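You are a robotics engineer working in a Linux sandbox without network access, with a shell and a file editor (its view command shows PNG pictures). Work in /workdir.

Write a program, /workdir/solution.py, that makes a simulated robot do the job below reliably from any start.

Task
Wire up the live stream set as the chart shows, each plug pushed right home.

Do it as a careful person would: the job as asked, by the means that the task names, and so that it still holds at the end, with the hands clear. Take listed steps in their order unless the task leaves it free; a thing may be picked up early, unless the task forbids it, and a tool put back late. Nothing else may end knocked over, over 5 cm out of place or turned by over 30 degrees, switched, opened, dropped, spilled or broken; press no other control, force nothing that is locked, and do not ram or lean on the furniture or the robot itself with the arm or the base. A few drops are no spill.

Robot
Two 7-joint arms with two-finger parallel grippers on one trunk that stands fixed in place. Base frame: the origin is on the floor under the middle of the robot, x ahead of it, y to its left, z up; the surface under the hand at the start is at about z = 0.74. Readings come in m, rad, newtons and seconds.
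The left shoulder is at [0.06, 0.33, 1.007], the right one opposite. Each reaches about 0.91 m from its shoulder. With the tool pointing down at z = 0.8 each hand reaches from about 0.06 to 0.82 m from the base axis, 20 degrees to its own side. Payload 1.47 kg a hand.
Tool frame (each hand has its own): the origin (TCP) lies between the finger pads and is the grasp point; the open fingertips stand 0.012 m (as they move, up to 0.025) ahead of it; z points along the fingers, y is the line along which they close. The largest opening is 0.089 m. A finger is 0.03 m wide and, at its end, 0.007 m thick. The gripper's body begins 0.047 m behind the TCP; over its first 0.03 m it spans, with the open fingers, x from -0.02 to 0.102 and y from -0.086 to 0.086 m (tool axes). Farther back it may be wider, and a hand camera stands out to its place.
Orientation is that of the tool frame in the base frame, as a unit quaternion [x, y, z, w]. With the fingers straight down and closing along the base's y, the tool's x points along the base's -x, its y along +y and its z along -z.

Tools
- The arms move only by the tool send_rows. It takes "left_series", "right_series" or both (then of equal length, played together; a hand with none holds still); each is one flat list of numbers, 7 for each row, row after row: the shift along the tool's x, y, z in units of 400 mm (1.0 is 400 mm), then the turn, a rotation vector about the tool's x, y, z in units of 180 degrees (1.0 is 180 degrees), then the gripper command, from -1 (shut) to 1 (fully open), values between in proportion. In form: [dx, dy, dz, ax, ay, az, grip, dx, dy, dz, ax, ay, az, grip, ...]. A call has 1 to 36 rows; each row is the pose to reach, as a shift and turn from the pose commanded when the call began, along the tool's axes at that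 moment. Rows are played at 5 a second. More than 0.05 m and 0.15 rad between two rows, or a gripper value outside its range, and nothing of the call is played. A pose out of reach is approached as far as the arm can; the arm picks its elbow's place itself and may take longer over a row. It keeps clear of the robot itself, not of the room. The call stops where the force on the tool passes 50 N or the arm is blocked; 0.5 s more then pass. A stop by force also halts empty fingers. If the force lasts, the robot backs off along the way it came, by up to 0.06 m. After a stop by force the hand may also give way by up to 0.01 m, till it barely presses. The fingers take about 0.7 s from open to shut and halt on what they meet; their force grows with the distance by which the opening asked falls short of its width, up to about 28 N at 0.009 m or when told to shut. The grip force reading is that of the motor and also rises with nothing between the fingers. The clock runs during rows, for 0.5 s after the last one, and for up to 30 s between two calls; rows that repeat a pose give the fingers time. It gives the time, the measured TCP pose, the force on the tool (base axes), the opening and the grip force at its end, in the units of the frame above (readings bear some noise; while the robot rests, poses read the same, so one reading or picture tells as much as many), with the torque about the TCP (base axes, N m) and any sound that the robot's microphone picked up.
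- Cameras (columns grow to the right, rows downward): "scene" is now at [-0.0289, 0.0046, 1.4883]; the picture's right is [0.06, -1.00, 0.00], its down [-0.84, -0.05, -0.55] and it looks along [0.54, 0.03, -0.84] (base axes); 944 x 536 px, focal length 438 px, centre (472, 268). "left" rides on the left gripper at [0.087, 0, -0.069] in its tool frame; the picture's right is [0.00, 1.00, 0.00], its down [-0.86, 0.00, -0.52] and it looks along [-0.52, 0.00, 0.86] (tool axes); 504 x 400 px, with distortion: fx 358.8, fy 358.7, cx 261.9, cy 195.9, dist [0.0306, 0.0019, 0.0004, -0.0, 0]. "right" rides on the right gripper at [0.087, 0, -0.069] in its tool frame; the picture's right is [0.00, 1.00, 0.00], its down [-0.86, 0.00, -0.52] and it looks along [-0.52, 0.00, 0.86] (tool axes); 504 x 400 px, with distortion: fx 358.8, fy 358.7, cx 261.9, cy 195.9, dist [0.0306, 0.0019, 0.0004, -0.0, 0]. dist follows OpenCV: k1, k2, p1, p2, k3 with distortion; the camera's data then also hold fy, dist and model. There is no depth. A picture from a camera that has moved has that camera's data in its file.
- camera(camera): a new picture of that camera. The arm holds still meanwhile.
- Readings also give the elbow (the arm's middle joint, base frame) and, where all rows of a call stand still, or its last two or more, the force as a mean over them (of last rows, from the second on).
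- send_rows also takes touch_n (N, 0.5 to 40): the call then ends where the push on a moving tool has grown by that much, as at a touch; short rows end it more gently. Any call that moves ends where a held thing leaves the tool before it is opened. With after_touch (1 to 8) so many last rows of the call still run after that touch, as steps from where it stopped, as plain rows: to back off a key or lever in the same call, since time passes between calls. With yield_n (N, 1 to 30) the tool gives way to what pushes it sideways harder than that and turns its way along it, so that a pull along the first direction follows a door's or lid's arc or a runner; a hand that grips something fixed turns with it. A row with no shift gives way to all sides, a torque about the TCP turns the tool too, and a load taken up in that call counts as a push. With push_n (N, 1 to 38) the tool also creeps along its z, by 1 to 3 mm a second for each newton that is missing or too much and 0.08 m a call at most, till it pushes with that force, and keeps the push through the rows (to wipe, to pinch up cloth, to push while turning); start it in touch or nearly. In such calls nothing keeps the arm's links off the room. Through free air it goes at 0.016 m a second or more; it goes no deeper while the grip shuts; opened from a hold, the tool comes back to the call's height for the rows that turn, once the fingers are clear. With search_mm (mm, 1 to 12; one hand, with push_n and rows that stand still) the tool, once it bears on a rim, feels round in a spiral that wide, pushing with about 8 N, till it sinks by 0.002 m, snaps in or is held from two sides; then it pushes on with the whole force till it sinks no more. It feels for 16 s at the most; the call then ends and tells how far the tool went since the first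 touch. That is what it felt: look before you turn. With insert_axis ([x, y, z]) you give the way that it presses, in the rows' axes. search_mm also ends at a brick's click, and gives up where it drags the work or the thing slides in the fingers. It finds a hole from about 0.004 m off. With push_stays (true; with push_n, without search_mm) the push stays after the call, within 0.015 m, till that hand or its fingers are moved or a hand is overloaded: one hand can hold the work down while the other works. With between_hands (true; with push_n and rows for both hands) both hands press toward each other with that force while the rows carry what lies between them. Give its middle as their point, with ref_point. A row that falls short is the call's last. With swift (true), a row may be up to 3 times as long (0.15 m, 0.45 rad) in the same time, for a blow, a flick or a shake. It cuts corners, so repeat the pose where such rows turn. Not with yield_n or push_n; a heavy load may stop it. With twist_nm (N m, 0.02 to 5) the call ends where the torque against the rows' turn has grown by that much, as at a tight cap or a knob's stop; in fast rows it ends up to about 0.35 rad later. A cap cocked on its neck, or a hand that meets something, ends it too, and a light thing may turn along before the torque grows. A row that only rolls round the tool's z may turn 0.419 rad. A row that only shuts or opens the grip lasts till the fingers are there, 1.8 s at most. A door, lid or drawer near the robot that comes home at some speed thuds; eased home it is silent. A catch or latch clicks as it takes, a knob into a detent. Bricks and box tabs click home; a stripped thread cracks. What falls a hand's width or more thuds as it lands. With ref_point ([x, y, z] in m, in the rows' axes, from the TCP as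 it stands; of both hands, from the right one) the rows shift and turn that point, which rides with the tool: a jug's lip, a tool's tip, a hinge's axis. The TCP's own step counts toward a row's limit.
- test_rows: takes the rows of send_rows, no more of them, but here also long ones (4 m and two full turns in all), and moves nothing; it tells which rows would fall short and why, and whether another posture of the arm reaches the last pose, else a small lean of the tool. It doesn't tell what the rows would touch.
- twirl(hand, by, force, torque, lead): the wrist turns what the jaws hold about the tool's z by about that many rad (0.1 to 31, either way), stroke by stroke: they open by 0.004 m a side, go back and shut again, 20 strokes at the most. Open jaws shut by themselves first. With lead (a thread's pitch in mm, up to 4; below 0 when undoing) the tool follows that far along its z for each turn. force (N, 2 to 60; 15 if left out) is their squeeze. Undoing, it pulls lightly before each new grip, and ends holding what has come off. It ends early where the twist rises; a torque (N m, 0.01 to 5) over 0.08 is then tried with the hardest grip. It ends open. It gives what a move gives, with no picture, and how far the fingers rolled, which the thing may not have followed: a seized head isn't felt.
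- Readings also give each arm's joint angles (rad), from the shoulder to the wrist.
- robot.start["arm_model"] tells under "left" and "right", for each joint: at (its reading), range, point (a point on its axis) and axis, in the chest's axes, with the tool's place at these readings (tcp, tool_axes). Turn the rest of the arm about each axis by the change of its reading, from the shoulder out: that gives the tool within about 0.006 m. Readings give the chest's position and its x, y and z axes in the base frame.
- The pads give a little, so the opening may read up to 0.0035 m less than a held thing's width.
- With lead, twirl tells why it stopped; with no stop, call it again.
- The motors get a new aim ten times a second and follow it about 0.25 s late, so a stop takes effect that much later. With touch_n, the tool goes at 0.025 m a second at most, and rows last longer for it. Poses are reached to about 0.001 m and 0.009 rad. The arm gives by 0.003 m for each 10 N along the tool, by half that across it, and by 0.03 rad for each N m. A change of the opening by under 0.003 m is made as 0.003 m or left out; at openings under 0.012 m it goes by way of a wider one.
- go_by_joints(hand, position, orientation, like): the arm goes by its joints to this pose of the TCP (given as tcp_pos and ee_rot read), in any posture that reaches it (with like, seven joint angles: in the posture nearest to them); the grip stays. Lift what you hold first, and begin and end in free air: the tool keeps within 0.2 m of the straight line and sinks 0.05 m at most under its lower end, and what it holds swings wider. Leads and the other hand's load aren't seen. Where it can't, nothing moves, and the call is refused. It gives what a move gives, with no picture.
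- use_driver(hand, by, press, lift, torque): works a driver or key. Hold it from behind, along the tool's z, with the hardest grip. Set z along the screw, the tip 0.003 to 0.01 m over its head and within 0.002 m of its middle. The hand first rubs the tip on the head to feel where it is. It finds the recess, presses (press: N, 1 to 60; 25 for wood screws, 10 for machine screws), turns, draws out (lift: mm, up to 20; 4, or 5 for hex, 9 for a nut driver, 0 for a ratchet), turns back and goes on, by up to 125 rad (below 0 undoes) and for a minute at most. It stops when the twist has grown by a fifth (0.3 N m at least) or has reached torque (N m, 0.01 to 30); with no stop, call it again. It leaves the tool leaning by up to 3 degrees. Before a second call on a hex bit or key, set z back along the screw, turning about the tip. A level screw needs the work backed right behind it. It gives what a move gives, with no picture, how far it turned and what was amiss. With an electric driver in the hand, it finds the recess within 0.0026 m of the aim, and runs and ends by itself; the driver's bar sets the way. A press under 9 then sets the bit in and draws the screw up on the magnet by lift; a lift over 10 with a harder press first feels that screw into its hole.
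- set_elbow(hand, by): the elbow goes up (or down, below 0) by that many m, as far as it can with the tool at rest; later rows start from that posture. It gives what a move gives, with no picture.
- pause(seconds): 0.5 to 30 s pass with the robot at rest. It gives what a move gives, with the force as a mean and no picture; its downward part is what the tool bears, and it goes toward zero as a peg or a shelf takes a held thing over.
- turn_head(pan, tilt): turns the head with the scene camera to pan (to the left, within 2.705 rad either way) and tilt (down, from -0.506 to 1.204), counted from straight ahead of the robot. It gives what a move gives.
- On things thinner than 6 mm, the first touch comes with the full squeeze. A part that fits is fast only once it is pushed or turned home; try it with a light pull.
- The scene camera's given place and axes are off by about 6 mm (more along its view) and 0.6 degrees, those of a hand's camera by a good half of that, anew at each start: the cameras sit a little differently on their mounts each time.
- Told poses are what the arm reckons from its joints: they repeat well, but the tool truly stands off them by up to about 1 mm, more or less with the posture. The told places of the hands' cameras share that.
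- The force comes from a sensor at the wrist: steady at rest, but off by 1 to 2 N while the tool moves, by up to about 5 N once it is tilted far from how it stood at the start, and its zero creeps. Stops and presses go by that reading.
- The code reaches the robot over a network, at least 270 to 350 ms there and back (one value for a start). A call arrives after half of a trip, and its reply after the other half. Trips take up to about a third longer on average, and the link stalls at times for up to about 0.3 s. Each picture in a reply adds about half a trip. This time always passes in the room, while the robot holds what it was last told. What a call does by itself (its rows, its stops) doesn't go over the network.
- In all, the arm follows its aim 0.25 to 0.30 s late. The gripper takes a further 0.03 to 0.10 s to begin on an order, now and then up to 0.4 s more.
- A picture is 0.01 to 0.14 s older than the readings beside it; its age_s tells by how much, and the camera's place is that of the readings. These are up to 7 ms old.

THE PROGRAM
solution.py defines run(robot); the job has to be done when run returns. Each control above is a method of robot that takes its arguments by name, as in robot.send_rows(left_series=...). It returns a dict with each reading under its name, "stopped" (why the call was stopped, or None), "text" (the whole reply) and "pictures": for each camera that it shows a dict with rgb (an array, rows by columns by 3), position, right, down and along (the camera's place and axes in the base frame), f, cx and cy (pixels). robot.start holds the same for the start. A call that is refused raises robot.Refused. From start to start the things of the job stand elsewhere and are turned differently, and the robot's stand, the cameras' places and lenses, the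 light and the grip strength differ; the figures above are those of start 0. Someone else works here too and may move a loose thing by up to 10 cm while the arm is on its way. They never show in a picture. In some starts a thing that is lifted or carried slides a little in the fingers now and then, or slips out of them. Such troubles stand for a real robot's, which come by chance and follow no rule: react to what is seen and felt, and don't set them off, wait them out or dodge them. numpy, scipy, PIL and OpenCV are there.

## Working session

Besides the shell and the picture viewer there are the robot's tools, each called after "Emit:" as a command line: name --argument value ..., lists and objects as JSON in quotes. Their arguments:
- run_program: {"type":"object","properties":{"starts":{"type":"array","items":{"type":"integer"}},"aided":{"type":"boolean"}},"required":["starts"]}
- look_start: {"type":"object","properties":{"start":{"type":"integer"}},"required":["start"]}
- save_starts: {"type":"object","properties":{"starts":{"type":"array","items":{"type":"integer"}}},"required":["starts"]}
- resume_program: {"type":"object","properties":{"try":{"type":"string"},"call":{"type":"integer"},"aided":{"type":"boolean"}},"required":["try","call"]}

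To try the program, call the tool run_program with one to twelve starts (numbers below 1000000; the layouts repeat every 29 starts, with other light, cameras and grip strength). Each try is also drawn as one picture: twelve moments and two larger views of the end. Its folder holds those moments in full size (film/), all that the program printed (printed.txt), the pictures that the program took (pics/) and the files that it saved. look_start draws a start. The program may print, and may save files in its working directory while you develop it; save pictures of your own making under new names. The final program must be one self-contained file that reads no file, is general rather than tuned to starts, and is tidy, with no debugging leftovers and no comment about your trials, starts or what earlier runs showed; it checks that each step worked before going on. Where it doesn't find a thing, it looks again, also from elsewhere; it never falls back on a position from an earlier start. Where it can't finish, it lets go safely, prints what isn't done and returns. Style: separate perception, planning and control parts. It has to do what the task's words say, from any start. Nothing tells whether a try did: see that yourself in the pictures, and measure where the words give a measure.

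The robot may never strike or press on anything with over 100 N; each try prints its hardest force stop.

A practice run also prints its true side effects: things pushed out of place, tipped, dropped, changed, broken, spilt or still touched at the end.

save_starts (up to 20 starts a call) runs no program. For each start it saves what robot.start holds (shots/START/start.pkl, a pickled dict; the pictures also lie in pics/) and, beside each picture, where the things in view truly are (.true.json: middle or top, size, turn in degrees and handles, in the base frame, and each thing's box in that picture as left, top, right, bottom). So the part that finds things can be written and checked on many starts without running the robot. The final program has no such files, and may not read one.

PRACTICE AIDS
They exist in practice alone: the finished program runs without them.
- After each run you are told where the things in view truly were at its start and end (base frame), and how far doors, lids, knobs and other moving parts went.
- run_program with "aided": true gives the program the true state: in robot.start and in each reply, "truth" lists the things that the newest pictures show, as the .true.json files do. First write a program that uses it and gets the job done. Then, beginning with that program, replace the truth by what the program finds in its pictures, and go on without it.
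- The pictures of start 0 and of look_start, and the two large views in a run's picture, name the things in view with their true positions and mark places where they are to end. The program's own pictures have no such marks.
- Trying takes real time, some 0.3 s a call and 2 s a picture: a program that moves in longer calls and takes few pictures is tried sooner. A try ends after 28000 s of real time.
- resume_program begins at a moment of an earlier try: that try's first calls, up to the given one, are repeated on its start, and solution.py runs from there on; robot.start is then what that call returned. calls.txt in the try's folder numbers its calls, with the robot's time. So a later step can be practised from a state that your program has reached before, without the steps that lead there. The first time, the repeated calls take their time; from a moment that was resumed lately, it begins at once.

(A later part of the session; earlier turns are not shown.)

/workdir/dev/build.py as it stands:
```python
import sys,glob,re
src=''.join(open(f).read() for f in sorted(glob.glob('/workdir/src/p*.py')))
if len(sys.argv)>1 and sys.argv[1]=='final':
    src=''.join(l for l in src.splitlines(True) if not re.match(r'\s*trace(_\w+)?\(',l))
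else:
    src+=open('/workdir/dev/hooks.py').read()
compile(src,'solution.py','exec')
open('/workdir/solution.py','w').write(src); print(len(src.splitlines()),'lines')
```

View /workdir/runs/020_start4/film.png

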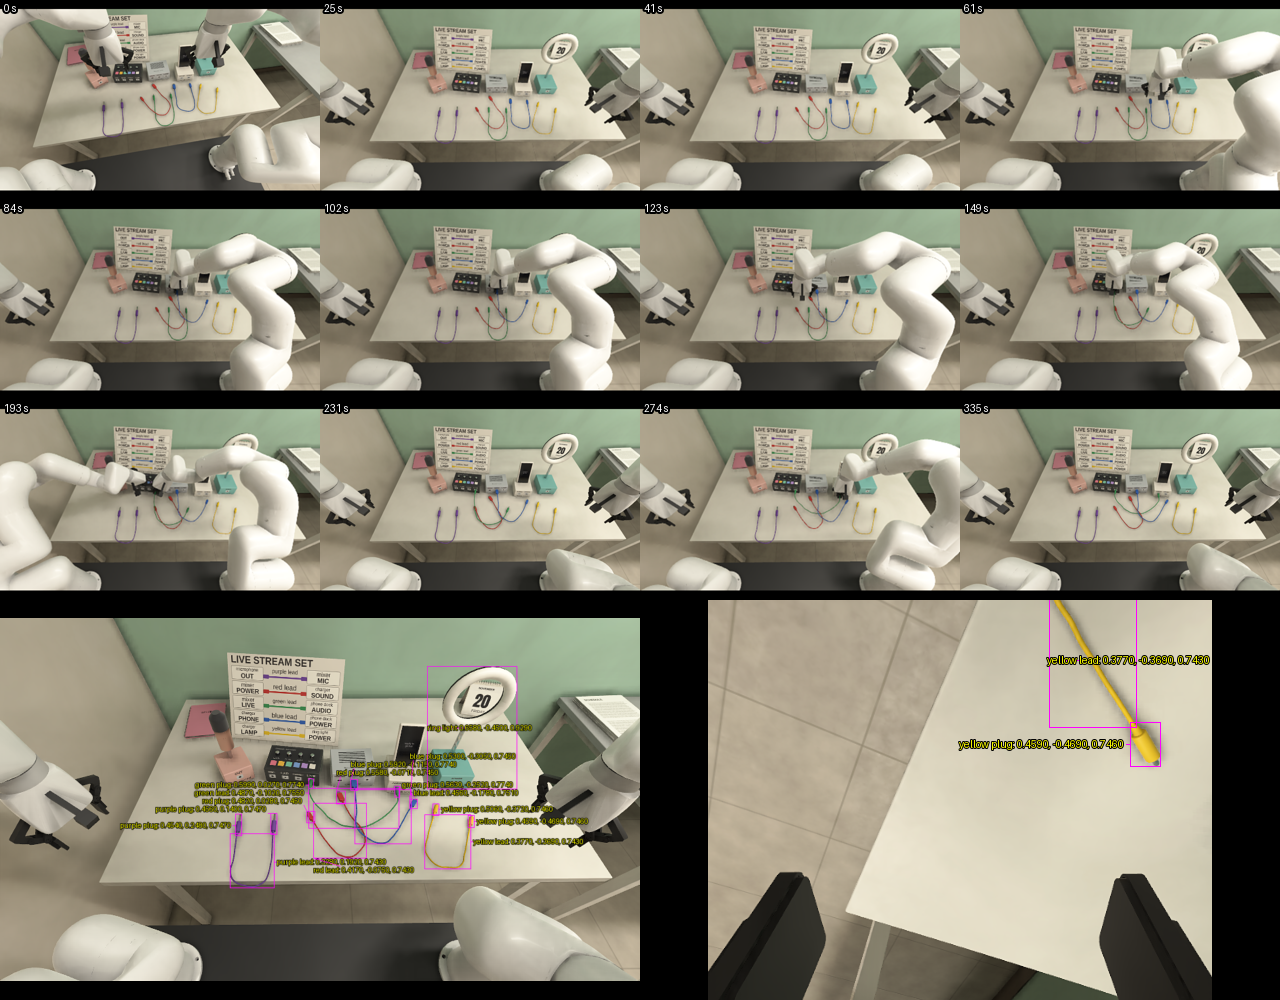

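```bash
cd /workdir; awk '/NEXT green lead to mixer/{p=1} p' runs/020_start4/log.txt | grep -v 'rank\|loose\|  view\|  creep\|changed\|held' | cut -c1-250 | sed -n 14,140p
```

```text
      . r 137.4 [547.7, -13.1, 846.8] [-8.7, -0.1, -0.1] err [0.4, -0.4, -0.2] 0.2 F [-0.1, -0.2, -0.4] w 12.0 J [0.6, 0.5, -0.0, 1.7, 0.0, 0.9, -2.4] 
  sight (618.4, 93.6, -8.7) (617.7, 93.2, -8.8)
      . r 140.8 [568.0, 34.8, 794.4] [-8.7, -0.5, -0.1] err [-0.1, 0.5, -0.4] 0.3 F [0.1, -0.1, -0.3] w 12.0 J [0.6, 0.7, -0.0, 1.5, 0.0, 0.9, -2.4] 
  touch [0.0, 0.0] depth 6.2 at [-7.8, -0.2, -0.3]
      . r 149.3 [584.3, 31.7, 794.8] [-8.4, 0.4, 0.1] err [-4.0, 0.8, 0.5] 0.5 F [-6.9, -2.1, 1.8] w 12.0 J [0.6, 0.8, 0.0, 1.4, -0.0, 0.9, -2.4] 
  gap fit 0.51 [-4.6, 0.6, -0.1] [0.1, 1.7, 0.3]
  watch creep [0.1, -0.2] (617.8, 92.9, -8.8) felt 3.8 seen 4.6 snap False
      . r 155.6 [586.1, 30.5, 794.6] [-8.3, 0.2, -0.1] err [-5.3, 0.9, -0.3] 0.4 F [-8.6, -1.8, 1.1] w 12.0 J [0.6, 0.8, 0.0, 1.4, -0.0, 0.9, -2.4] 
  gap fit 0.48 [-3.7, 0.6, -0.1] [-0.0, 1.6, 0.4]
  watch creep [0.9, -1.5] (618.6, 91.7, -8.8) felt 2.8 seen 3.7 snap False
      . r 161.9 [587.3, 29.3, 794.9] [-8.3, 0.6, -0.0] err [-3.7, 0.2, -0.4] 0.7 F [-4.3, 0.4, -1.7] w 12.0 J [0.6, 0.8, 0.0, 1.4, -0.0, 1.0, -2.4] 
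  gap fit 0.48 [-3.2, 0.9, -0.1] [0.0, 2.3, 0.4]
  watch creep [1.1, -2.8] (618.8, 90.4, -8.8) felt 2.0 seen 3.2 snap False
      . r 163.8 [587.2, 29.2, 794.8] [-8.3, 0.4, 0.1] err [-0.1, -0.1, -0.1] 0.3 F [-0.2, 1.1, -2.7] w 12.0 J [0.6, 0.8, 0.0, 1.4, -0.0, 0.9, -2.4] 
      test right [595.7, 20.1, 793.6] [-8.8, -0.3, 20.2] every row is in reach
      test left [630.0, 96.9, 819.5] [7.3, -24.4, -32.7] every row is in reach
  hold green lead to mixer LIVE left roll 0.45 spot [8.0, -0.0] z [-0.41  0.49  0.77] cam [-0.9  -0.12 -0.41] room 28.8
      . r 167.1 [585.4, 20.5, 792.9] [-8.3, 0.8, 26.1] err [-0.6, 0.1, -0.1] 0.5 F [0.7, -1.8, -3.7] w 12.0 J [0.2, 0.7, 0.3, 1.8, 0.4, 0.5, -2.8] 
      . l 170.6 [529.1, 166.3, 894.0] [7.2, -24.3, -32.5] err [-1.0, -0.4, -0.3] 0.2 F [-0.7, -0.3, 1.1] w 0.0 J [1.8, -0.5, -1.6, 2.6, -0.4, 0.0, -2.8] 
      . l 176.6 [630.7, 96.7, 854.1] [7.3, -24.3, -32.3] err [0.5, 0.1, -0.7] 0.4 F [-1.2, -0.3, 0.7] w 0.0 J [2.6, -0.7, -2.3, 2.1, -0.5, 0.0, -2.6] 
  steady touch True [0.2, -0.1, -1.7]
      . l 180.7 [630.4, 96.7, 832.8] [7.5, -24.5, -33.1] err [2.7, -3.2, 4.4] 0.2 F [-0.3, -3.8, 12.1] w 0.0 J [2.6, -0.7, -2.3, 2.1, -0.5, -0.0, -2.6] 
      . l 182.2 [630.2, 96.8, 832.8] [7.5, -24.9, -33.5] err [5.9, -6.8, 7.0] 0.7 F [1.9, -8.4, 16.7] w 0.0 J [2.6, -0.7, -2.3, 2.1, -0.5, -0.0, -2.6] 
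      . l 183.6 [630.1, 96.9, 832.8] [7.5, -25.2, -33.6] err [9.1, -8.3, 8.4] 1.1 F [5.2, -9.7, 18.5] w 0.0 J [2.6, -0.7, -2.3, 2.1, -0.5, -0.0, -2.6] 
      . l 184.9 [629.9, 97.0, 832.8] [7.5, -25.6, -33.8] err [10.8, -9.9, 9.3] 1.5 F [8.3, -11.9, 18.7] w 0.0 J [2.6, -0.7, -2.3, 2.1, -0.5, -0.1, -2.6] 
      . l 186.0 [629.8, 97.0, 832.8] [7.6, -25.7, -33.8] err [11.5, -10.6, 10.3] 1.6 F [8.6, -12.3, 20.4] w 0.0 J [2.6, -0.7, -2.3, 2.1, -0.5, -0.1, -2.6] 
      . l 187.1 [629.8, 97.0, 832.8] [7.6, -25.7, -33.8] err [12.3, -11.4, 10.5] 1.6 F [8.7, -13.1, 22.3] w 0.0 J [2.6, -0.7, -2.3, 2.1, -0.5, -0.1, -2.6] 
      . r 192.8 [586.6, 20.2, 792.9] [-7.6, 1.1, 26.1] err [-10.0, 3.3, -0.4] 1.0 F [-12.9, -0.9, 5.5] w 12.0 J [0.1, 0.7, 0.5, 1.8, 0.2, 0.5, -2.7] 
  gap fit 0.52 [-2.2, 1.1, -0.1] [-0.1, 0.7, 1.3]
  watch creep [1.1, -2.8] (618.8, 90.4, -8.8) felt 1.6 seen 2.2 snap False
      . r 199.1 [587.8, 19.9, 792.7] [-7.4, 1.2, 26.2] err [-12.0, 4.6, -3.0] 1.3 F [-11.5, 1.4, 1.4] w 12.0 J [0.0, 0.7, 0.5, 1.8, 0.1, 0.5, -2.7] 
  gap fit 0.56 [-0.8, 1.1, -0.1] [-0.2, 0.5, 1.7]
  watch creep [0.9, -2.8] (618.6, 90.4, -8.8) felt 0.3 seen 0.8 snap False
      . r 205.4 [590.6, 19.4, 792.8] [-7.1, 1.5, 26.1] err [-12.1, 4.5, -3.6] 1.7 F [-12.3, 1.6, 0.5] w 12.0 J [0.0, 0.7, 0.6, 1.8, 0.1, 0.5, -2.7] [('heard', 'snap')]
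      . r 207.9 [590.9, 19.5, 792.7] [-7.3, 1.3, 26.0] err [-12.5, 3.9, -4.0] 1.3 F [-11.5, 1.5, -1.8] w 12.0 J [0.0, 0.7, 0.6, 1.8, 0.1, 0.5, -2.7] 
  gap fit 0.44 [2.4, 1.2, -0.0] [-0.1, -0.6, 1.3]
  watch creep [1.3, -2.7] (619.0, 90.5, -8.8) felt -2.4 seen -2.4 snap True
      . r 210.4 [590.9, 19.5, 792.7] [-7.4, 1.2, 26.2] err [0.0, 0.0, 0.0] 0.3 F [3.1, 0.3, -3.2] w 12.0 J [0.0, 0.7, 0.6, 1.8, 0.1, 0.5, -2.7] 
      . l 212.7 [629.9, 96.9, 832.9] [7.0, -25.6, -33.5] err [0.1, -0.1, -0.0] 0.5 F [-1.0, -0.8, 1.2] w 0.0 J [2.6, -0.7, -2.3, 2.1, -0.5, -0.0, -2.6] 
      . l 214.2 [630.3, 96.7, 852.8] [7.1, -25.6, -33.5] err [0.4, -0.2, -0.4] 0.5 F [-1.1, -0.4, 0.8] w 0.0 J [2.6, -0.7, -2.3, 2.1, -0.5, 0.0, -2.6] 
      . l 218.1 [298.3, 499.3, 977.3] [65.2, 0.1, -0.8] err [-1.4, 1.2, -2.7] 0.8 F [-0.4, 0.5, 0.0] w 0.0 J [0.3, -0.9, -0.7, 2.5, -0.5, 1.4, -2.1] 
      . l 220.2 [298.5, 499.5, 977.1] [65.2, 0.2, -0.3] err [0.3, -0.1, -0.2] 0.5 F [-0.2, 0.4, 0.3] w 88.8 J [0.3, -0.9, -0.7, 2.5, -0.5, 1.4, -2.1] 
      . r 222.3 [591.6, 28.0, 794.8] [-7.2, 1.3, 0.6] err [-0.5, -0.6, 0.1] 0.4 F [0.6, -1.1, -0.1] w 12.0 J [0.4, 0.8, 0.3, 1.4, -0.2, 1.0, -2.3] 
      . r 224.0 [591.4, 28.3, 794.8] [-7.2, 1.3, 0.6] err [-0.7, -0.3, 0.1] 0.4 F [0.1, -0.1, -0.5] w 23.6 J [0.4, 0.8, 0.3, 1.4, -0.2, 1.0, -2.3] 
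      . r 225.8 [591.0, 28.4, 846.7] [-7.2, 1.3, 0.6] err [-1.1, -0.2, -0.3] 0.4 F [0.0, -0.0, -0.5] w 23.6 J [0.4, 0.7, 0.3, 1.4, -0.2, 1.1, -2.3] 
      . r 231.0 [300.4, -499.9, 981.7] [-64.7, -0.1, -0.2] err [0.1, 0.4, 1.7] 0.4 F [0.4, 0.0, -0.5] w 88.4 J [-0.3, -0.7, -0.3, 2.6, -0.2, 1.2, -2.5] 
NEXT green lead to phone dock AUDIO
      . r 235.6 [432.0, -176.3, 861.2] [-0.3, 0.1, 0.3] err [2.0, -0.3, 0.2] 0.5 F [0.0, -0.2, -0.5] w 88.4 J [0.3, -0.1, 0.1, 2.4, 0.0, 0.8, -2.8] 
      . r 238.3 [499.2, -129.8, 851.5] [-0.3, 0.1, -0.2] err [0.2, 0.2, 0.5] 0.4 F [0.1, 0.0, -0.3] w 88.4 J [0.4, 0.2, 0.1, 2.2, -0.0, 0.8, -2.7] 
      . r 240.9 [498.7, -220.5, 851.3] [0.2, 0.1, -0.2] err [-0.3, -0.5, 0.3] 0.3 F [0.1, -0.1, -0.5] w 88.4 J [0.2, 0.1, 0.0, 2.3, -0.0, 0.8, -2.9] 
  measure mini jack 0.71 [0.2, -0.1, -0.6] [0.0, 2.7, 0.2]
  examined mini jack [466.8, -174.5, 746.0] -26.1 rough off [1.2, -1.5, 0.0]
      test right [561.7, -253.7, 794.1] [-3.1, -0.0, -11.2] every row is in reach
  grasp green lead to phone dock AUDIO right firm cost 1.0 open 22.0 angles [-26.1, 0.0, 0.0] hold [20.0, -0.0, -20.5] place None
      . r 245.4 [462.4, -171.2, 791.0] [-26.0, -0.2, 0.2] err [0.9, 1.0, -0.5] 0.3 F [0.1, -0.0, -0.3] w 22.0 J [0.3, 0.2, 0.1, 2.4, -0.0, 0.6, -2.3] 
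      . r 247.7 [460.1, -171.8, 766.1] [-26.0, -0.2, 0.2] err [-0.9, -0.5, -0.4] 0.3 F [0.2, 0.1, -0.4] w 22.0 J [0.3, 0.2, 0.1, 2.4, -0.0, 0.5, -2.3] 
      . r 249.5 [461.5, -171.7, 766.7] [-25.9, 0.0, 0.1] err [0.3, 0.2, 0.2] 0.2 F [0.3, 0.4, 0.1] w 11.6 J [0.3, 0.3, 0.1, 2.4, -0.0, 0.5, -2.3] 
  width 11.6 z 0.2
      . r 253.7 [516.3, -305.7, 846.7] [-3.2, -0.4, 0.4] err [-0.1, -0.6, -0.3] 0.5 F [-0.0, 0.1, -0.7] w 11.6 J [0.1, 0.1, -0.0, 2.3, 0.0, 0.7, -3.0] 
  sight (572.1, -282.3, -3.1) (571.4, -282.6, -3.0)
      . r 257.1 [531.7, -256.2, 794.4] [-2.7, 0.1, -0.2] err [-0.7, 0.1, -0.2] 0.4 F [0.2, -0.1, -0.5] w 11.6 J [0.1, 0.3, 0.0, 2.2, -0.0, 0.6, -2.9] 
  touch [0.0, 0.0] depth 7.3 at [-6.7, 0.2, -0.1]
      . r 265.7 [549.3, -256.9, 794.3] [-2.8, 0.3, -0.1] err [-5.2, 0.5, 0.3] 0.5 F [-6.8, 0.1, 2.8] w 11.6 J [-0.3, 0.4, 0.5, 2.1, -0.3, 0.7, -2.7] 
  gap fit 0.48 [-3.8, 0.4, -0.0] [0.1, 0.1, 0.4]
  watch creep [0.7, 0.1] (572.2, -282.5, -3.0) felt 4.1 seen 3.8 snap False
      . r 272.1 [552.0, -255.3, 794.1] [-2.5, 0.3, -0.1] err [-5.4, 2.0, -0.8] 0.5 F [-7.2, 2.4, 0.6] w 11.6 J [-0.4, 0.4, 0.6, 2.1, -0.4, 0.7, -2.7] 
  gap fit 0.49 [-1.8, 0.3, -0.0] [0.1, 0.3, 0.7]
  watch creep [0.9, 2.2] (572.3, -280.4, -3.0) felt 1.4 seen 1.8 snap False
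      . r 274.1 [552.0, -255.3, 794.1] [-2.6, 0.2, -0.0] err [0.0, 0.0, 0.0] 0.2 F [3.9, 1.0, -2.5] w 11.6 J [-0.4, 0.4, 0.6, 2.1, -0.4, 0.7, -2.7] 
      test right [560.9, -262.7, 793.4] [-3.0, -0.2, 20.2] every row is in reach
      test left [601.2, -218.1, 815.1] [63.2, 62.0, -43.2] every row is in reach
  hold green lead to phone dock AUDIO left roll 0.45 spot [31.0, 47.0] z [-0.32  0.88  0.34] cam [-0.21 -0.42  0.88] room 18.5
      . r 277.4 [550.2, -263.8, 792.3] [-2.8, 0.3, 25.6] err [-1.4, 0.4, -0.0] 0.1 F [0.5, 0.4, -0.4] w 11.6 J [-1.0, 0.7, 1.0, 2.2, -0.2, 0.6, -3.0] 
      . l 282.4 [500.2, -147.3, 886.3] [64.1, 62.1, -42.1] err [3.5, 2.0, -0.2] 0.6 F [-0.5, 1.4, 0.3] w 0.0 J [2.8, -1.4, -1.7, 2.2, 0.4, -0.6, -2.1] 
      . l 288.0 [595.8, -212.4, 852.3] [63.2, 61.9, -43.1] err [-0.7, 3.1, 7.6] 0.1 F [-0.5, 1.6, 0.2] w 0.0 J [3.1, -1.4, -1.9, 1.6, 0.4, -0.3, -2.1] [('left hand out of reach, approached as far as the arm can', 'row 7 (row 7: joint 1 at its end (1 
      . l 289.5 [595.8, -212.2, 871.8] [63.2, 61.9, -43.1] err [0.5, 0.1, 0.0] 0.0 F [-0.5, 1.3, 0.3] w 0.0 J [3.1, -1.4, -1.9, 1.7, 0.4, -0.3, -2.0] 
      . l 294.6 [301.7, 499.1, 982.5] [64.7, -0.1, 0.4] err [-0.1, -1.9, 2.5] 0.5 F [-0.6, 0.1, 0.2] w 0.0 J [0.3, -0.9, -0.7, 2.5, -0.5, 1.4, -2.1] 
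      . l 296.7 [301.7, 499.8, 982.3] [64.7, -0.2, 0.3] err [0.6, 0.3, -0.2] 0.1 F [0.0, 0.0, 0.0] w 88.8 J [0.3, -0.9, -0.7, 2.5, -0.5, 1.4, -2.1] 
      . r 298.9 [550.3, -255.7, 793.9] [-2.6, 0.1, 0.1] err [-1.7, -0.5, -0.2] 0.3 F [1.5, 0.1, -2.5] w 11.6 J [-0.7, 0.5, 0.8, 2.1, -0.6, 0.8, -2.6] 
      . r 304.7 [552.9, -253.7, 793.8] [-2.5, 1.0, 0.4] err [-5.5, 2.4, 0.3] 0.9 F [-7.1, 3.1, 2.0] w 11.6 J [-0.6, 0.5, 0.8, 2.1, -0.5, 0.8, -2.6] 
  gap fit 0.48 [0.0, 0.3, -0.0] [0.1, -1.0, 0.4]
  watch creep [0.2, 3.9] (571.6, -278.7, -3.0) felt 0.1 seen -0.0 snap False
      . r 311.0 [554.8, -252.1, 793.9] [-2.6, 0.8, 0.2] err [-4.9, 1.7, -0.4] 0.6 F [-6.1, 1.2, 2.1] w 11.6 J [-0.6, 0.5, 0.8, 2.1, -0.5, 0.8, -2.6] [('heard', 'snap')]
      . r 313.5 [555.3, -251.7, 793.9] [-2.7, 0.8, -0.0] err [-5.4, 1.1, -1.2] 0.5 F [-8.1, 1.0, 1.7] w 12.0 J [-0.6, 0.5, 0.7, 2.1, -0.5, 0.8, -2.6] 
  gap fit 0.44 [1.6, 0.1, -0.0] [0.1, 0.2, -0.0]
  watch creep [0.2, 5.8] (571.6, -276.8, -3.0) felt -2.4 seen -1.6 snap True
      . r 315.4 [555.3, -251.7, 793.9] [-3.0, 0.6, 0.2] err [0.0, 0.0, 0.0] 0.4 F [4.2, 1.3, -3.0] w 11.6 J [-0.6, 0.5, 0.7, 2.1, -0.5, 0.8, -2.6] 
      . r 317.5 [555.3, -251.7, 793.9] [-3.1, 0.6, 0.2] err [0.0, 0.0, 0.0] 0.5 F [0.2, 0.0, -0.5] w 23.6 J [-0.6, 0.5, 0.7, 2.1, -0.5, 0.8, -2.6] 
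      . r 319.0 [553.5, -252.1, 847.1] [-3.1, 0.6, 0.2] err [-1.8, -0.5, 0.1] 0.5 F [0.2, 0.0, -0.3] w 23.6 J [-0.6, 0.4, 0.8, 2.1, -0.4, 0.9, -2.7] 
      . r 320.9 [553.8, -251.7, 847.3] [-3.1, 0.1, -0.3] err [0.3, 0.4, 0.2] 0.4 F [0.2, -0.1, -0.4] w 88.4 J [-0.6, 0.4, 0.8, 2.1, -0.4, 0.8, -2.7] 
      . r 331.5 [359.6, -253.8, 996.5] [-3.1, 0.1, 0.2] err [-0.3, -1.7, -0.6] 0.3 F [0.1, 0.0, -0.4] w 88.8 J [-0.2, -0.6, 0.3, 2.5, 0.2, 1.3, -3.0] 
      . r 334.9 [299.8, -502.0, 978.0] [-64.7, 0.2, 0.3] err [1.7, -1.0, -2.0] 0.5 F [-0.2, 0.2, -0.4] w 88.8 J [-0.6, -0.6, -0.1, 2.6, -0.0, 1.2, -2.6] 
```

```bash
cd /workdir; for s in 5 8; do echo == $s; grep -v '^      [.v]' runs/020_start$s/log.txt | grep -v 'rank\|loose\|      test\|changed\|  creep\|gap fit\|  held\|measure\|^device\|calib' | cut -c1-200; done
```

```text
== 5
scene fix [1.3, 0.3, -1.3] [-0.0, 0.2, -0.0]
NEXT blue lead to charger PHONE
  examined USB-A [609.7, -144.6, 745.1] 2.9 rough off [4.3, 0.6, -0.0]
  grasp blue lead to charger PHONE right firm cost 1.0 open 28.0 angles [2.9, -8.0, 0.0] hold [20.0, 0.0, -26.3] place None
  width 18.2 z 0.3
  sight (715.0, -12.2, -16.8) (715.3, -12.4, -16.9)
  touch [0.0, 0.0] depth 1.1 at [-6.9, 0.4, -0.2]
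  touch [0.0, 1.5] depth 1.1 at [-6.9, -0.3, -0.3]
  touch [0.0, -1.5] depth 1.4 at [-6.6, 0.2, -0.9]
  touch [1.5, 0.0] depth 1.8 at [-6.2, 0.6, -0.7]
  watch creep [0.9, -0.0] (716.3, -12.4, -16.9) felt 5.0 seen 5.2 snap False
  watch creep [1.2, -0.0] (716.5, -12.4, -16.9) felt 4.8 seen 4.5 snap False
  watch creep [0.8, 0.2] (716.1, -12.2, -16.9) felt 3.3 seen 3.5 snap False
  watch creep [1.2, 0.1] (716.5, -12.3, -16.9) felt 2.7 seen 2.6 snap False
  watch creep [1.3, 0.3] (716.6, -12.1, -16.9) felt 2.5 seen 2.3 snap False
  hold blue lead to charger PHONE left roll 0.0 spot [31.0, 64.5] z [-0.32  0.88  0.34] cam [-0.21 -0.42  0.88] room 19.7
  steady touch True [0.5, 0.5, 2.5]
  watch creep [2.8, 0.8] (718.2, -11.6, -16.9) felt 1.8 seen 1.9 snap False
  watch creep [5.3, 0.5] (720.6, -11.9, -16.9) felt -1.3 seen -1.5 snap True
NEXT green lead to mixer LIVE
  examined mini jack [618.8, 38.1, 746.0] -32.2 rough off [1.2, -0.1, -0.0]
  grasp green lead to mixer LIVE left firm cost 1.0 open 22.0 angles [-32.2, 0.0, 0.0] hold [20.0, 0.0, -20.5] place None
  width 11.9 z -0.3
  sight (709.4, 178.9, 10.2) (708.3, 178.9, 10.2)
  touch [0.0, 0.0] depth 6.1 at [-7.9, 0.2, -0.3]
  watch creep [1.6, -1.0] (710.0, 177.9, 10.2) felt 3.7 seen 3.8 snap False
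  watch creep [4.0, -2.1] (712.4, 176.8, 10.2) felt 2.5 seen 2.7 snap False
  hold green lead to mixer LIVE right roll -0.0 spot [8.0, 84.5] z [-0.53 -0.63  0.57] cam [-0.59  0.75  0.28] room 7.4
  steady touch True [-0.1, 0.3, -1.7]
  watch creep [4.5, -2.0] (712.9, 176.9, 10.2) felt -1.8 seen -1.5 snap True
NEXT green lead to phone dock AUDIO
  examined mini jack [562.1, -53.3, 746.0] -41.3 rough off [3.9, -2.7, -0.0]
  grasp green lead to phone dock AUDIO right LOOSE cost 3.8 open 22.0 angles [-41.3, 0.0, 0.0] hold [9.0, -0.0, -20.5] place [595.6, -165.8, 746.0]
  width 11.9 z 0.9
SETBACK ['green lead to phone dock AUDIO'] the plug had to be laid out first
NEXT green lead to phone dock AUDIO
  examined mini jack [582.5, -169.8, 747.8] -38.8 rough off [1.5, -0.2, -1.8]
  grasp green lead to phone dock AUDIO right LOOSE cost 10.5 open 18.7 angles [-38.8, 0.0, 0.0] hold [-2.9, 0.0, -25.1] place [615.6, -185.8, 746.0]
  width 11.9 z 0.5
SETBACK ['green lead to phone dock AUDIO'] the plug had to be laid out first
NEXT green lead to phone dock AUDIO
  examined mini jack [603.1, -182.0, 747.4] -33.1 rough off [0.9, 0.0, -1.4]
  grasp green lead to phone dock AUDIO right firm cost 6.2 open 18.7 angles [-33.1, 0.0, 0.0] hold [19.7, 0.0, -24.9] place None
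  width 11.9 z 0.1
  sight (689.6, -189.7, 0.0) (689.5, -189.8, 0.1)
  touch [0.0, 0.0] depth 7.8 at [-6.2, 0.2, -1.0]
  watch creep [0.4, 0.3] (689.9, -189.5, 0.1) felt 3.1 seen 4.1 snap False
  watch creep [0.2, 2.9] (689.7, -186.9, 0.1) felt 0.4 seen 1.6 snap False
  hold green lead to phone dock AUDIO left roll 0.45 spot [31.0, 47.0] z [0.   0.94 0.34] cam [-0.   -0.34  0.94] room 29.7
  steady touch True [0.8, 0.8, 0.0]
  watch creep [0.1, 1.6] (689.6, -188.1, 0.1) felt -1.7 seen -1.5 snap True
== 8
scene fix [2.8, 1.2, 1.5] [-0.3, 0.5, -0.1]
NEXT blue lead to charger PHONE
  examined USB-A [523.6, -49.9, 745.1] -2.0 rough off [0.4, -0.1, 0.0]
  grasp blue lead to charger PHONE right firm cost 1.0 open 28.0 angles [-2.0, 0.0, 0.0] hold [20.0, 0.0, -21.4] place None
  width 18.0 z 0.1
  sight (707.9, -67.5, -0.6) (708.2, -68.1, -0.7)
  touch [0.0, 0.0] depth 0.4 at [-7.6, -0.0, -0.2]
  touch [0.0, 1.5] depth 2.7 at [-5.3, 0.5, 0.2]
  watch creep [0.5, 0.2] (708.7, -67.9, -0.7) felt 3.6 seen 3.2 snap False
  watch creep [0.6, 0.2] (708.8, -67.8, -0.7) felt 1.7 seen 1.6 snap False
  watch creep [0.6, 0.4] (708.9, -67.7, -0.7) felt 0.2 seen 0.3 snap False
  watch creep [0.8, 0.5] (709.0, -67.6, -0.7) felt -1.3 seen -1.1 snap True
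NEXT green lead to mixer LIVE
  examined mini jack [545.4, -3.4, 746.0] -3.0 rough off [0.6, -0.6, -0.0]
  grasp green lead to mixer LIVE left LOOSE cost 18.4 open 17.0 angles [4.2, 0.0, 0.0] hold [123.3, -12.3, -19.5] place [566.5, 39.2, 746.0]
  width 3.6 z -0.2
SETBACK ['green lead to mixer LIVE'] the plug had to be laid out first
NEXT green lead to mixer LIVE
  examined mini jack [552.4, 19.3, 746.0] -10.7 rough off [-0.4, -1.3, 0.0]
  grasp green lead to mixer LIVE left LOOSE cost 9.6 open 14.5 angles [-9.0, 0.0, 0.0] hold [66.0, -2.3, -19.5] place [566.5, 39.2, 746.0]
  width 3.2 z 0.1
SETBACK ['green lead to mixer LIVE'] the plug had to be laid out first
NEXT green lead to mixer LIVE
  examined mini jack [553.9, 40.4, 746.0] 3.7 rough off [2.1, -0.4, 0.0]
  grasp green lead to mixer LIVE left firm cost 1.0 open 22.0 angles [3.7, 0.0, 0.0] hold [20.0, -0.0, -20.5] place None
  width 12.0 z 0.4
  sight (657.7, 128.1, 1.8) (657.7, 128.3, 1.8)
  touch [0.0, 0.0] depth 8.2 at [-5.8, 0.2, -0.5]
  watch creep [0.2, -0.3] (657.9, 128.0, 1.8) felt 3.1 seen 3.7 snap False
  watch creep [1.1, -0.5] (658.8, 127.9, 1.8) felt 2.8 seen 3.2 snap False
  watch creep [1.0, -0.6] (658.7, 127.8, 1.8) felt 2.4 seen 3.0 snap False
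  hold green lead to mixer LIVE right roll -0.45 spot [54.0, -84.5] z [-0.32 -0.88  0.34] cam [-0.21  0.42  0.88] room 28.2
  steady touch True [0.4, 0.3, -1.1]
  watch creep [0.7, -0.1] (658.4, 128.2, 1.8) felt 0.8 seen 1.5 snap False
  watch creep [0.5, 0.0] (658.2, 128.4, 1.8) felt -1.6 seen -1.1 snap True
NEXT green lead to phone dock AUDIO
  examined mini jack [554.0, -116.7, 746.0] -22.3 rough off [0.0, -1.3, 0.0]
  grasp green lead to phone dock AUDIO right firm cost 1.0 open 22.0 angles [-22.3, 0.0, 0.0] hold [20.0, -0.0, -20.5] place None
  width 12.0 z 0.2
  sight (647.9, -236.7, 2.2) (648.3, -236.9, 3.0)
  touch [0.0, 0.0] depth 10.2 at [-3.8, 0.1, 0.2]
  watch creep [0.3, 0.1] (648.6, -236.8, 3.0) felt -0.3 seen -1.2 snap True
```

```bash
cd /workdir; python3 dev/build.py
```

```text
1951 lines
```

Emit:
run_program --starts '[30,33,34,37,10,13,16,18]'

```text
start 30: the program ran to its end; ended at 1236 s after 597 calls; force stops 1, the hardest at 50 N; side effects: none; picture: runs/021_start30/film.png
truly, at the start (base frame, m): purple lead middle [0.533, 0.426, 0.743]; purple plug middle [0.67, 0.407, 0.747], turned -121.0 degrees; purple plug middle [0.614, 0.314, 0.747], turned -121.0 degrees; red lead middle [0.495, 0.146, 0.743]; red plug middle [0.61, 0.202, 0.745], turned -88.0 degrees; red plug middle [0.613, 0.094, 0.745], turned -88.0 degrees; green lead middle [0.454, 0.107, 0.745]; green plug middle [0.575, 0.162, 0.746], turned -87.0 degrees; green plug middle [0.572, 0.049, 0.746], turned -93.0 degrees; blue lead middle [0.479, -0.006, 0.743]; blue plug middle [0.607, 0.0, 0.745], turned -107.0 degrees; blue plug middle [0.568, -0.099, 0.745], turned -113.0 degrees; yellow lead middle [0.385, -0.268, 0.741]; yellow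 plug middle [0.512, -0.249, 0.746], turned -106.0 degrees; yellow plug middle [0.483, -0.352, 0.746], turned -106.0 degrees; mixer middle [0.773, 0.189, 0.779], turned -81.0 degrees
truly, at the end (base frame, m): purple lead middle [0.592, 0.295, 0.756]; purple plug middle [0.73, 0.355, 0.774], turned -86.0 degrees; purple plug middle [0.702, 0.241, 0.774], turned -78.0 degrees; red lead middle [0.577, 0.097, 0.756]; red plug middle [0.713, 0.153, 0.774], turned -78.0 degrees; red plug middle [0.666, 0.026, 0.773], turned -95.0 degrees; green lead middle [0.627, -0.04, 0.769]; green plug middle [0.724, 0.111, 0.774], turned -78.0 degrees; green plug middle [0.721, -0.166, 0.774], turned -70.0 degrees; blue lead middle [0.596, -0.139, 0.755]; blue plug middle [0.661, -0.021, 0.774], turned -93.0 degrees; blue plug middle [0.733, -0.212, 0.773], turned -74.0 degrees; yellow lead middle [0.568, -0.204, 0.755]; yellow plug middle [0.658, -0.066, 0.773], turned -94.0 degrees; yellow plug middle [0.665, -0.347, 0.774], turned -95.0 degrees

start 33: the program ran to its end; ended at 1188 s after 559 calls; force stops 0; side effects: none; picture: runs/021_start33/film.png
truly, at the start (base frame, m): purple lead middle [0.328, 0.192, 0.743]; purple plug middle [0.454, 0.248, 0.747], turned -89.0 degrees; purple plug middle [0.456, 0.14, 0.747], turned -89.0 degrees; red lead middle [0.415, -0.085, 0.744]; red plug middle [0.472, 0.016, 0.745], turned -64.0 degrees; red plug middle [0.559, -0.073, 0.745], turned -65.0 degrees; green lead middle [0.35, -0.103, 0.743]; green plug middle [0.473, -0.057, 0.746], turned -92.0 degrees; green plug middle [0.465, -0.165, 0.746], turned -94.0 degrees; blue lead middle [0.414, -0.246, 0.743]; blue plug middle [0.534,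 -0.201, 0.745], turned -95.0 degrees; blue plug middle [0.526, -0.309, 0.745], turned -95.0 degrees; yellow lead middle [0.377, -0.369, 0.743]; yellow plug middle [0.506, -0.372, 0.746], turned -116.0 degrees; yellow plug middle [0.459, -0.469, 0.746], turned -116.0 degrees; phone dock middle [0.633, -0.286, 0.844], turned -93.0 degrees
truly, at the end (base frame, m): purple lead middle [0.501, 0.191, 0.757]; purple plug middle [0.622, 0.263, 0.774], turned -60.0 degrees; purple plug middle [0.624, 0.157, 0.774], turned -97.0 degrees; red lead middle [0.485, 0.021, 0.756]; red plug middle [0.605, 0.07, 0.773], turned -97.0 degrees; red plug middle [0.592, -0.055, 0.773], turned -98.0 degrees; green lead middle [0.491, -0.102, 0.758]; green plug middle [0.603, 0.026, 0.774], turned -96.0 degrees; green plug middle [0.566, -0.256, 0.774], turned -94.0 degrees; blue lead middle [0.443, -0.227, 0.75]; blue plug middle [0.522, -0.096, 0.751], turned -84.0 degrees; blue plug middle [0.56, -0.304, 0.773], turned -93.0 degrees; yellow lead middle [0.495, -0.237, 0.76]; yellow plug middle [0.584, -0.148, 0.774], turned -96.0 degrees; yellow plug middle [0.586, -0.398, 0.774], turned -117.0 degrees; ring light middle [0.659, -0.434, 0.929], turned -116.0 degrees
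Not done: blue lead to charger PHONE

start 34: the program ran to its end; ended at 1213 s after 602 calls; force stops 0; side effects: none; picture: runs/021_start34/film.png
truly, at the start (base frame, m): purple lead middle [0.505, 0.294, 0.743]; purple plug middle [0.627, 0.357, 0.747], turned -85.0 degrees; purple plug middle [0.638, 0.249, 0.747], turned -86.0 degrees; red lead middle [0.488, 0.242, 0.743]; red plug middle [0.607, 0.291, 0.745], turned -92.0 degrees; red plug middle [0.6, 0.183, 0.745], turned -93.0 degrees; green lead middle [0.491, 0.055, 0.743]; green plug middle [0.621, 0.037, 0.746], turned -122.0 degrees; green plug middle [0.563, -0.054, 0.746], turned -122.0 degrees; blue lead middle [0.496, -0.205, 0.743]; blue plug middle [0.609, -0.145, 0.745], turned -87.0 degrees; blue plug middle [0.615, -0.253, 0.745], turned -87.0 degrees; yellow lead middle [0.384, -0.161, 0.74]; yellow plug middle [0.516, -0.136, 0.746], turned -102.0 degrees; yellow plug middle [0.478, -0.244, 0.747], turned -103.0 degrees; phone dock middle [0.75, -0.19, 0.844], turned -90.0 degrees
truly, at the end (base frame, m): purple lead middle [0.6, 0.271, 0.756]; purple plug middle [0.715, 0.356, 0.774], turned -78.0 degrees; purple plug middle [0.727, 0.243, 0.774], turned -68.0 degrees; red lead middle [0.621, 0.103, 0.757]; red plug middle [0.752, 0.159, 0.774], turned -69.0 degrees; red plug middle [0.714, 0.032, 0.774], turned -105.0 degrees; green lead middle [0.635, -0.013, 0.759]; green plug middle [0.771, 0.119, 0.774], turned -68.0 degrees; green plug middle [0.681, -0.165, 0.774], turned -90.0 degrees; blue lead middle [0.584, -0.106, 0.755]; blue plug middle [0.702, -0.013, 0.774], turned -103.0 degrees; blue plug middle [0.678, -0.212, 0.774], turned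 -91.0 degrees; yellow lead middle [0.595, -0.192, 0.757]; yellow plug middle [0.691, -0.057, 0.774], turned -104.0 degrees; yellow plug middle [0.675, -0.345, 0.774], turned -90.0 degrees

start 37: the program ran to its end; ended at 798 s after 389 calls; force stops 0; side effects: none; picture: runs/021_start37/film.png
truly, at the start (base frame, m): purple lead middle [0.418, 0.126, 0.744]; purple plug middle [0.544, 0.19, 0.747], turned -81.0 degrees; purple plug middle [0.547, 0.085, 0.747], turned -87.0 degrees; red lead middle [0.474, 0.189, 0.743]; red plug middle [0.588, 0.248, 0.745], turned -88.0 degrees; red plug middle [0.591, 0.14, 0.745], turned -88.0 degrees; green lead middle [0.432, -0.057, 0.743]; green plug middle [0.547, -0.003, 0.746], turned -93.0 degrees; green plug middle [0.554, -0.112, 0.746], turned -90.0 degrees; blue lead middle [0.399, -0.092, 0.743]; blue plug middle [0.523, -0.049, 0.745], turned -92.0 degrees; blue plug middle [0.507, -0.155, 0.745], turned -99.0 degrees; yellow lead middle [0.4, -0.307, 0.743]; yellow plug middle [0.485, -0.21, 0.746], turned -66.0 degrees; yellow plug middle [0.529, -0.308, 0.746], turned -66.0 degrees; mixer middle [0.719, 0.131, 0.779], turned -88.0 degrees
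truly, at the end (base frame, m): purple lead middle [0.633, 0.276, 0.785]; purple plug middle [0.679, 0.312, 0.774], turned -94.0 degrees; purple plug middle [0.652, 0.195, 0.774], turned -88.0 degrees; red lead middle [0.558, 0.029, 0.757]; red plug middle [0.647, 0.107, 0.774], turned -88.0 degrees; red plug middle [0.694, -0.021, 0.773], turned -91.0 degrees; green lead middle [0.548, -0.074, 0.755]; green plug middle [0.653, 0.063, 0.774], turned -87.0 degrees; green plug middle [0.637, -0.213, 0.774], turned -88.0 degrees; blue lead middle [0.557, -0.152, 0.757]; blue plug middle [0.693, -0.067, 0.774], turned -89.0 degrees; blue plug middle [0.635, -0.261, 0.774], turned -90.0 degrees; yellow lead middle [0.57, -0.243, 0.756]; yellow plug middle [0.694, -0.113, 0.774], turned -90.0 degrees; yellow plug middle [0.625, -0.395, 0.774], turned -91.0 degrees; ring light middle [0.705, -0.395, 0.929], turned -90.0 degrees

start 10: the program ran to its end; ended at 1318 s after 609 calls; force stops 0; side effects: none; picture: runs/021_start10/film.png
truly, at the start (base frame, m): purple lead middle [0.459, 0.158, 0.743]; purple plug middle [0.581, 0.224, 0.747], turned -85.0 degrees; purple plug middle [0.59, 0.116, 0.747], turned -85.0 degrees; red lead middle [0.399, 0.11, 0.744]; red plug middle [0.517, 0.16, 0.745], turned -92.0 degrees; red plug middle [0.513, 0.052, 0.745], turned -92.0 degrees; green lead middle [0.496, -0.108, 0.745]; green plug middle [0.557, 0.001, 0.746], turned -56.0 degrees; green plug middle [0.618, -0.088, 0.746], turned -56.0 degrees; blue lead middle [0.339, -0.07, 0.741]; blue plug middle [0.465, -0.046, 0.745], turned -104.0 degrees; blue plug middle [0.439, -0.15, 0.745], turned -104.0 degrees; yellow lead middle [0.367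, -0.279, 0.743]; yellow plug middle [0.475, -0.209, 0.746], turned -82.0 degrees; yellow plug middle [0.491, -0.315, 0.746], turned -81.0 degrees; mixer middle [0.715, 0.131, 0.779], turned -96.0 degrees
truly, at the end (base frame, m): purple lead middle [0.536, 0.261, 0.756]; purple plug middle [0.668, 0.321, 0.774], turned -81.0 degrees; purple plug middle [0.655, 0.203, 0.774], turned -95.0 degrees; red lead middle [0.541, 0.039, 0.755]; red plug middle [0.638, 0.115, 0.773], turned -92.0 degrees; red plug middle [0.67, -0.02, 0.773], turned -89.0 degrees; green lead middle [0.558, -0.069, 0.756]; green plug middle [0.638, 0.072, 0.774], turned -95.0 degrees; green plug middle [0.658, -0.21, 0.774], turned -88.0 degrees; blue lead middle [0.556, -0.161, 0.752]; blue plug middle [0.672, -0.068, 0.774], turned -84.0 degrees; blue plug middle [0.655, -0.257, 0.774], turned -91.0 degrees; yellow lead middle [0.581, -0.26, 0.776]; yellow plug middle [0.676, -0.114, 0.774], turned 96.0 degrees; yellow plug middle [0.624, -0.404, 0.774], turned 91.0 degrees; ring light middle [0.704, -0.401, 0.929], turned -87.0 degrees

start 13: the program ran to its end; ended at 1038 s after 509 calls; force stops 0; side effects: none; picture: runs/021_start13/film.png
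truly, at the start (base frame, m): purple lead middle [0.483, 0.246, 0.744]; purple plug middle [0.618, 0.272, 0.747], turned -102.0 degrees; purple plug middle [0.596, 0.167, 0.747], turned -102.0 degrees; red lead middle [0.504, 0.192, 0.743]; red plug middle [0.63, 0.212, 0.745], turned -106.0 degrees; red plug middle [0.6, 0.108, 0.745], turned -106.0 degrees; green lead middle [0.485, 0.035, 0.743]; green plug middle [0.613, 0.061, 0.746], turned -103.0 degrees; green plug middle [0.589, -0.044, 0.746], turned -103.0 degrees; blue lead middle [0.476, -0.175, 0.743]; blue plug middle [0.592, -0.121, 0.745], turned -90.0 degrees; blue plug middle [0.593, -0.229, 0.745], turned -90.0 degrees; yellow lead middle [0.48, -0.235, 0.743]; yellow plug middle [0.591, -0.171, 0.746], turned -85.0 degrees; yellow plug middle [0.601, -0.278, 0.746], turned -85.0 degrees; ring light middle [0.741, -0.355, 0.929], turned -98.0 degrees
truly, at the end (base frame, m): purple lead middle [0.649, 0.323, 0.789]; purple plug middle [0.682, 0.365, 0.774], turned -73.0 degrees; purple plug middle [0.716, 0.255, 0.774], turned -83.0 degrees; red lead middle [0.579, 0.118, 0.758]; red plug middle [0.719, 0.167, 0.773], turned -84.0 degrees; red plug middle [0.663, 0.038, 0.775], turned -98.0 degrees; green lead middle [0.61, -0.017, 0.764]; green plug middle [0.728, 0.123, 0.774], turned -84.0 degrees; green plug middle [0.689, -0.149, 0.774], turned -92.0 degrees; blue lead middle [0.577, -0.068, 0.759]; blue plug middle [0.657, -0.008, 0.773], turned -98.0 degrees; blue plug middle [0.683, -0.196, 0.773], turned -97.0 degrees; yellow lead middle [0.567, -0.192, 0.756]; yellow plug middle [0.652, -0.054, 0.775], turned -96.0 degrees; yellow plug middle [0.662, -0.343, 0.774], turned -99.0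 degrees

start 16: the program ran to its end; ended at 1165 s after 551 calls; force stops 1, the hardest at 50 N; side effects: none; picture: runs/021_start16/film.png
truly, at the start (base frame, m): purple lead middle [0.479, 0.357, 0.744]; purple plug middle [0.617, 0.361, 0.747], turned -112.0 degrees; purple plug middle [0.578, 0.261, 0.747], turned -110.0 degrees; red lead middle [0.467, 0.245, 0.743]; red plug middle [0.568, 0.323, 0.745], turned -81.0 degrees; red plug middle [0.593, 0.208, 0.745], turned -82.0 degrees; green lead middle [0.455, 0.057, 0.743]; green plug middle [0.55, 0.147, 0.746], turned -71.0 degrees; green plug middle [0.585, 0.044, 0.746], turned -71.0 degrees; blue lead middle [0.516, -0.106, 0.743]; blue plug middle [0.603, -0.012, 0.745], turned -68.0 degrees; blue plug middle [0.644, -0.112, 0.745], turned -69.0 degrees; yellow lead middle [0.419, -0.152, 0.743]; yellow plug middle [0.49, -0.044, 0.746], turned -59.0 degrees; yellow plug middle [0.546, -0.138, 0.747], turned -58.0 degrees
truly, at the end (base frame, m): purple lead middle [0.548, 0.408, 0.756]; purple plug middle [0.666, 0.469, 0.774], turned -92.0 degrees; purple plug middle [0.68, 0.357, 0.774], turned -84.0 degrees; red lead middle [0.565, 0.194, 0.756]; red plug middle [0.68, 0.268, 0.773], turned -84.0 degrees; red plug middle [0.677, 0.129, 0.774], turned -89.0 degrees; green lead middle [0.61, 0.092, 0.763]; green plug middle [0.689, 0.225, 0.774], turned -84.0 degrees; green plug middle [0.739, -0.023, 0.774], turned -101.0 degrees; blue lead middle [0.594, 0.021, 0.755]; blue plug middle [0.677, 0.083, 0.774], turned -89.0 degrees; blue plug middle [0.726, -0.067, 0.773], turned -109.0 degrees; yellow lead middle [0.582, -0.107, 0.755]; yellow plug middle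 [0.679, 0.037, 0.774], turned -88.0 degrees; yellow plug middle [0.67, -0.249, 0.774], turned -91.0 degrees

start 18: the program ran to its end; ended at 775 s after 366 calls; force stops 0; side effects: none; picture: runs/021_start18/film.png
truly, at the start (base frame, m): purple lead middle [0.412, 0.312, 0.744]; purple plug middle [0.541, 0.365, 0.747], turned -90.0 degrees; purple plug middle [0.537, 0.257, 0.747], turned -90.0 degrees; red lead middle [0.461, 0.272, 0.743]; red plug middle [0.581, 0.316, 0.745], turned -94.0 degrees; red plug middle [0.572, 0.208, 0.745], turned -94.0 degrees; green lead middle [0.444, 0.082, 0.743]; green plug middle [0.564, 0.135, 0.746], turned -91.0 degrees; green plug middle [0.563, 0.027, 0.746], turned -91.0 degrees; blue lead middle [0.43, -0.059, 0.743]; blue plug middle [0.551, -0.017, 0.745], turned -96.0 degrees; blue plug middle [0.54, -0.124, 0.745], turned -96.0 degrees; yellow lead middle [0.352, -0.218, 0.742]; yellow plug middle [0.466, -0.159, 0.746], turned -87.0 degrees; yellow plug middle [0.471, -0.266, 0.746], turned -87.0 degrees; microphone middle [0.701, 0.355, 0.863], turned -72.0 degrees
truly, at the end (base frame, m): purple lead middle [0.525, 0.245, 0.76]; purple plug middle [0.641, 0.336, 0.774], turned -72.0 degrees; purple plug middle [0.635, 0.245, 0.774], turned -91.0 degrees; red lead middle [0.508, 0.112, 0.757]; red plug middle [0.625, 0.158, 0.774], turned -92.0 degrees; red plug middle [0.612, 0.028, 0.774], turned -87.0 degrees; green lead middle [0.522, -0.019, 0.758]; green plug middle [0.627, 0.113, 0.774], turned -91.0 degrees; green plug middle [0.615, -0.153, 0.774], turned -84.0 degrees; blue lead middle [0.507, -0.118, 0.754]; blue plug middle [0.617, -0.019, 0.773],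 turned -83.0 degrees; blue plug middle [0.617, -0.2, 0.773], turned -84.0 degrees; yellow lead middle [0.525, -0.207, 0.758]; yellow plug middle [0.622, -0.065, 0.774], turned -84.0 degrees; yellow plug middle [0.617, -0.348, 0.774], turned -90.0 degrees; ring light middle [0.698, -0.348, 0.929], turned -90.0 degrees
```

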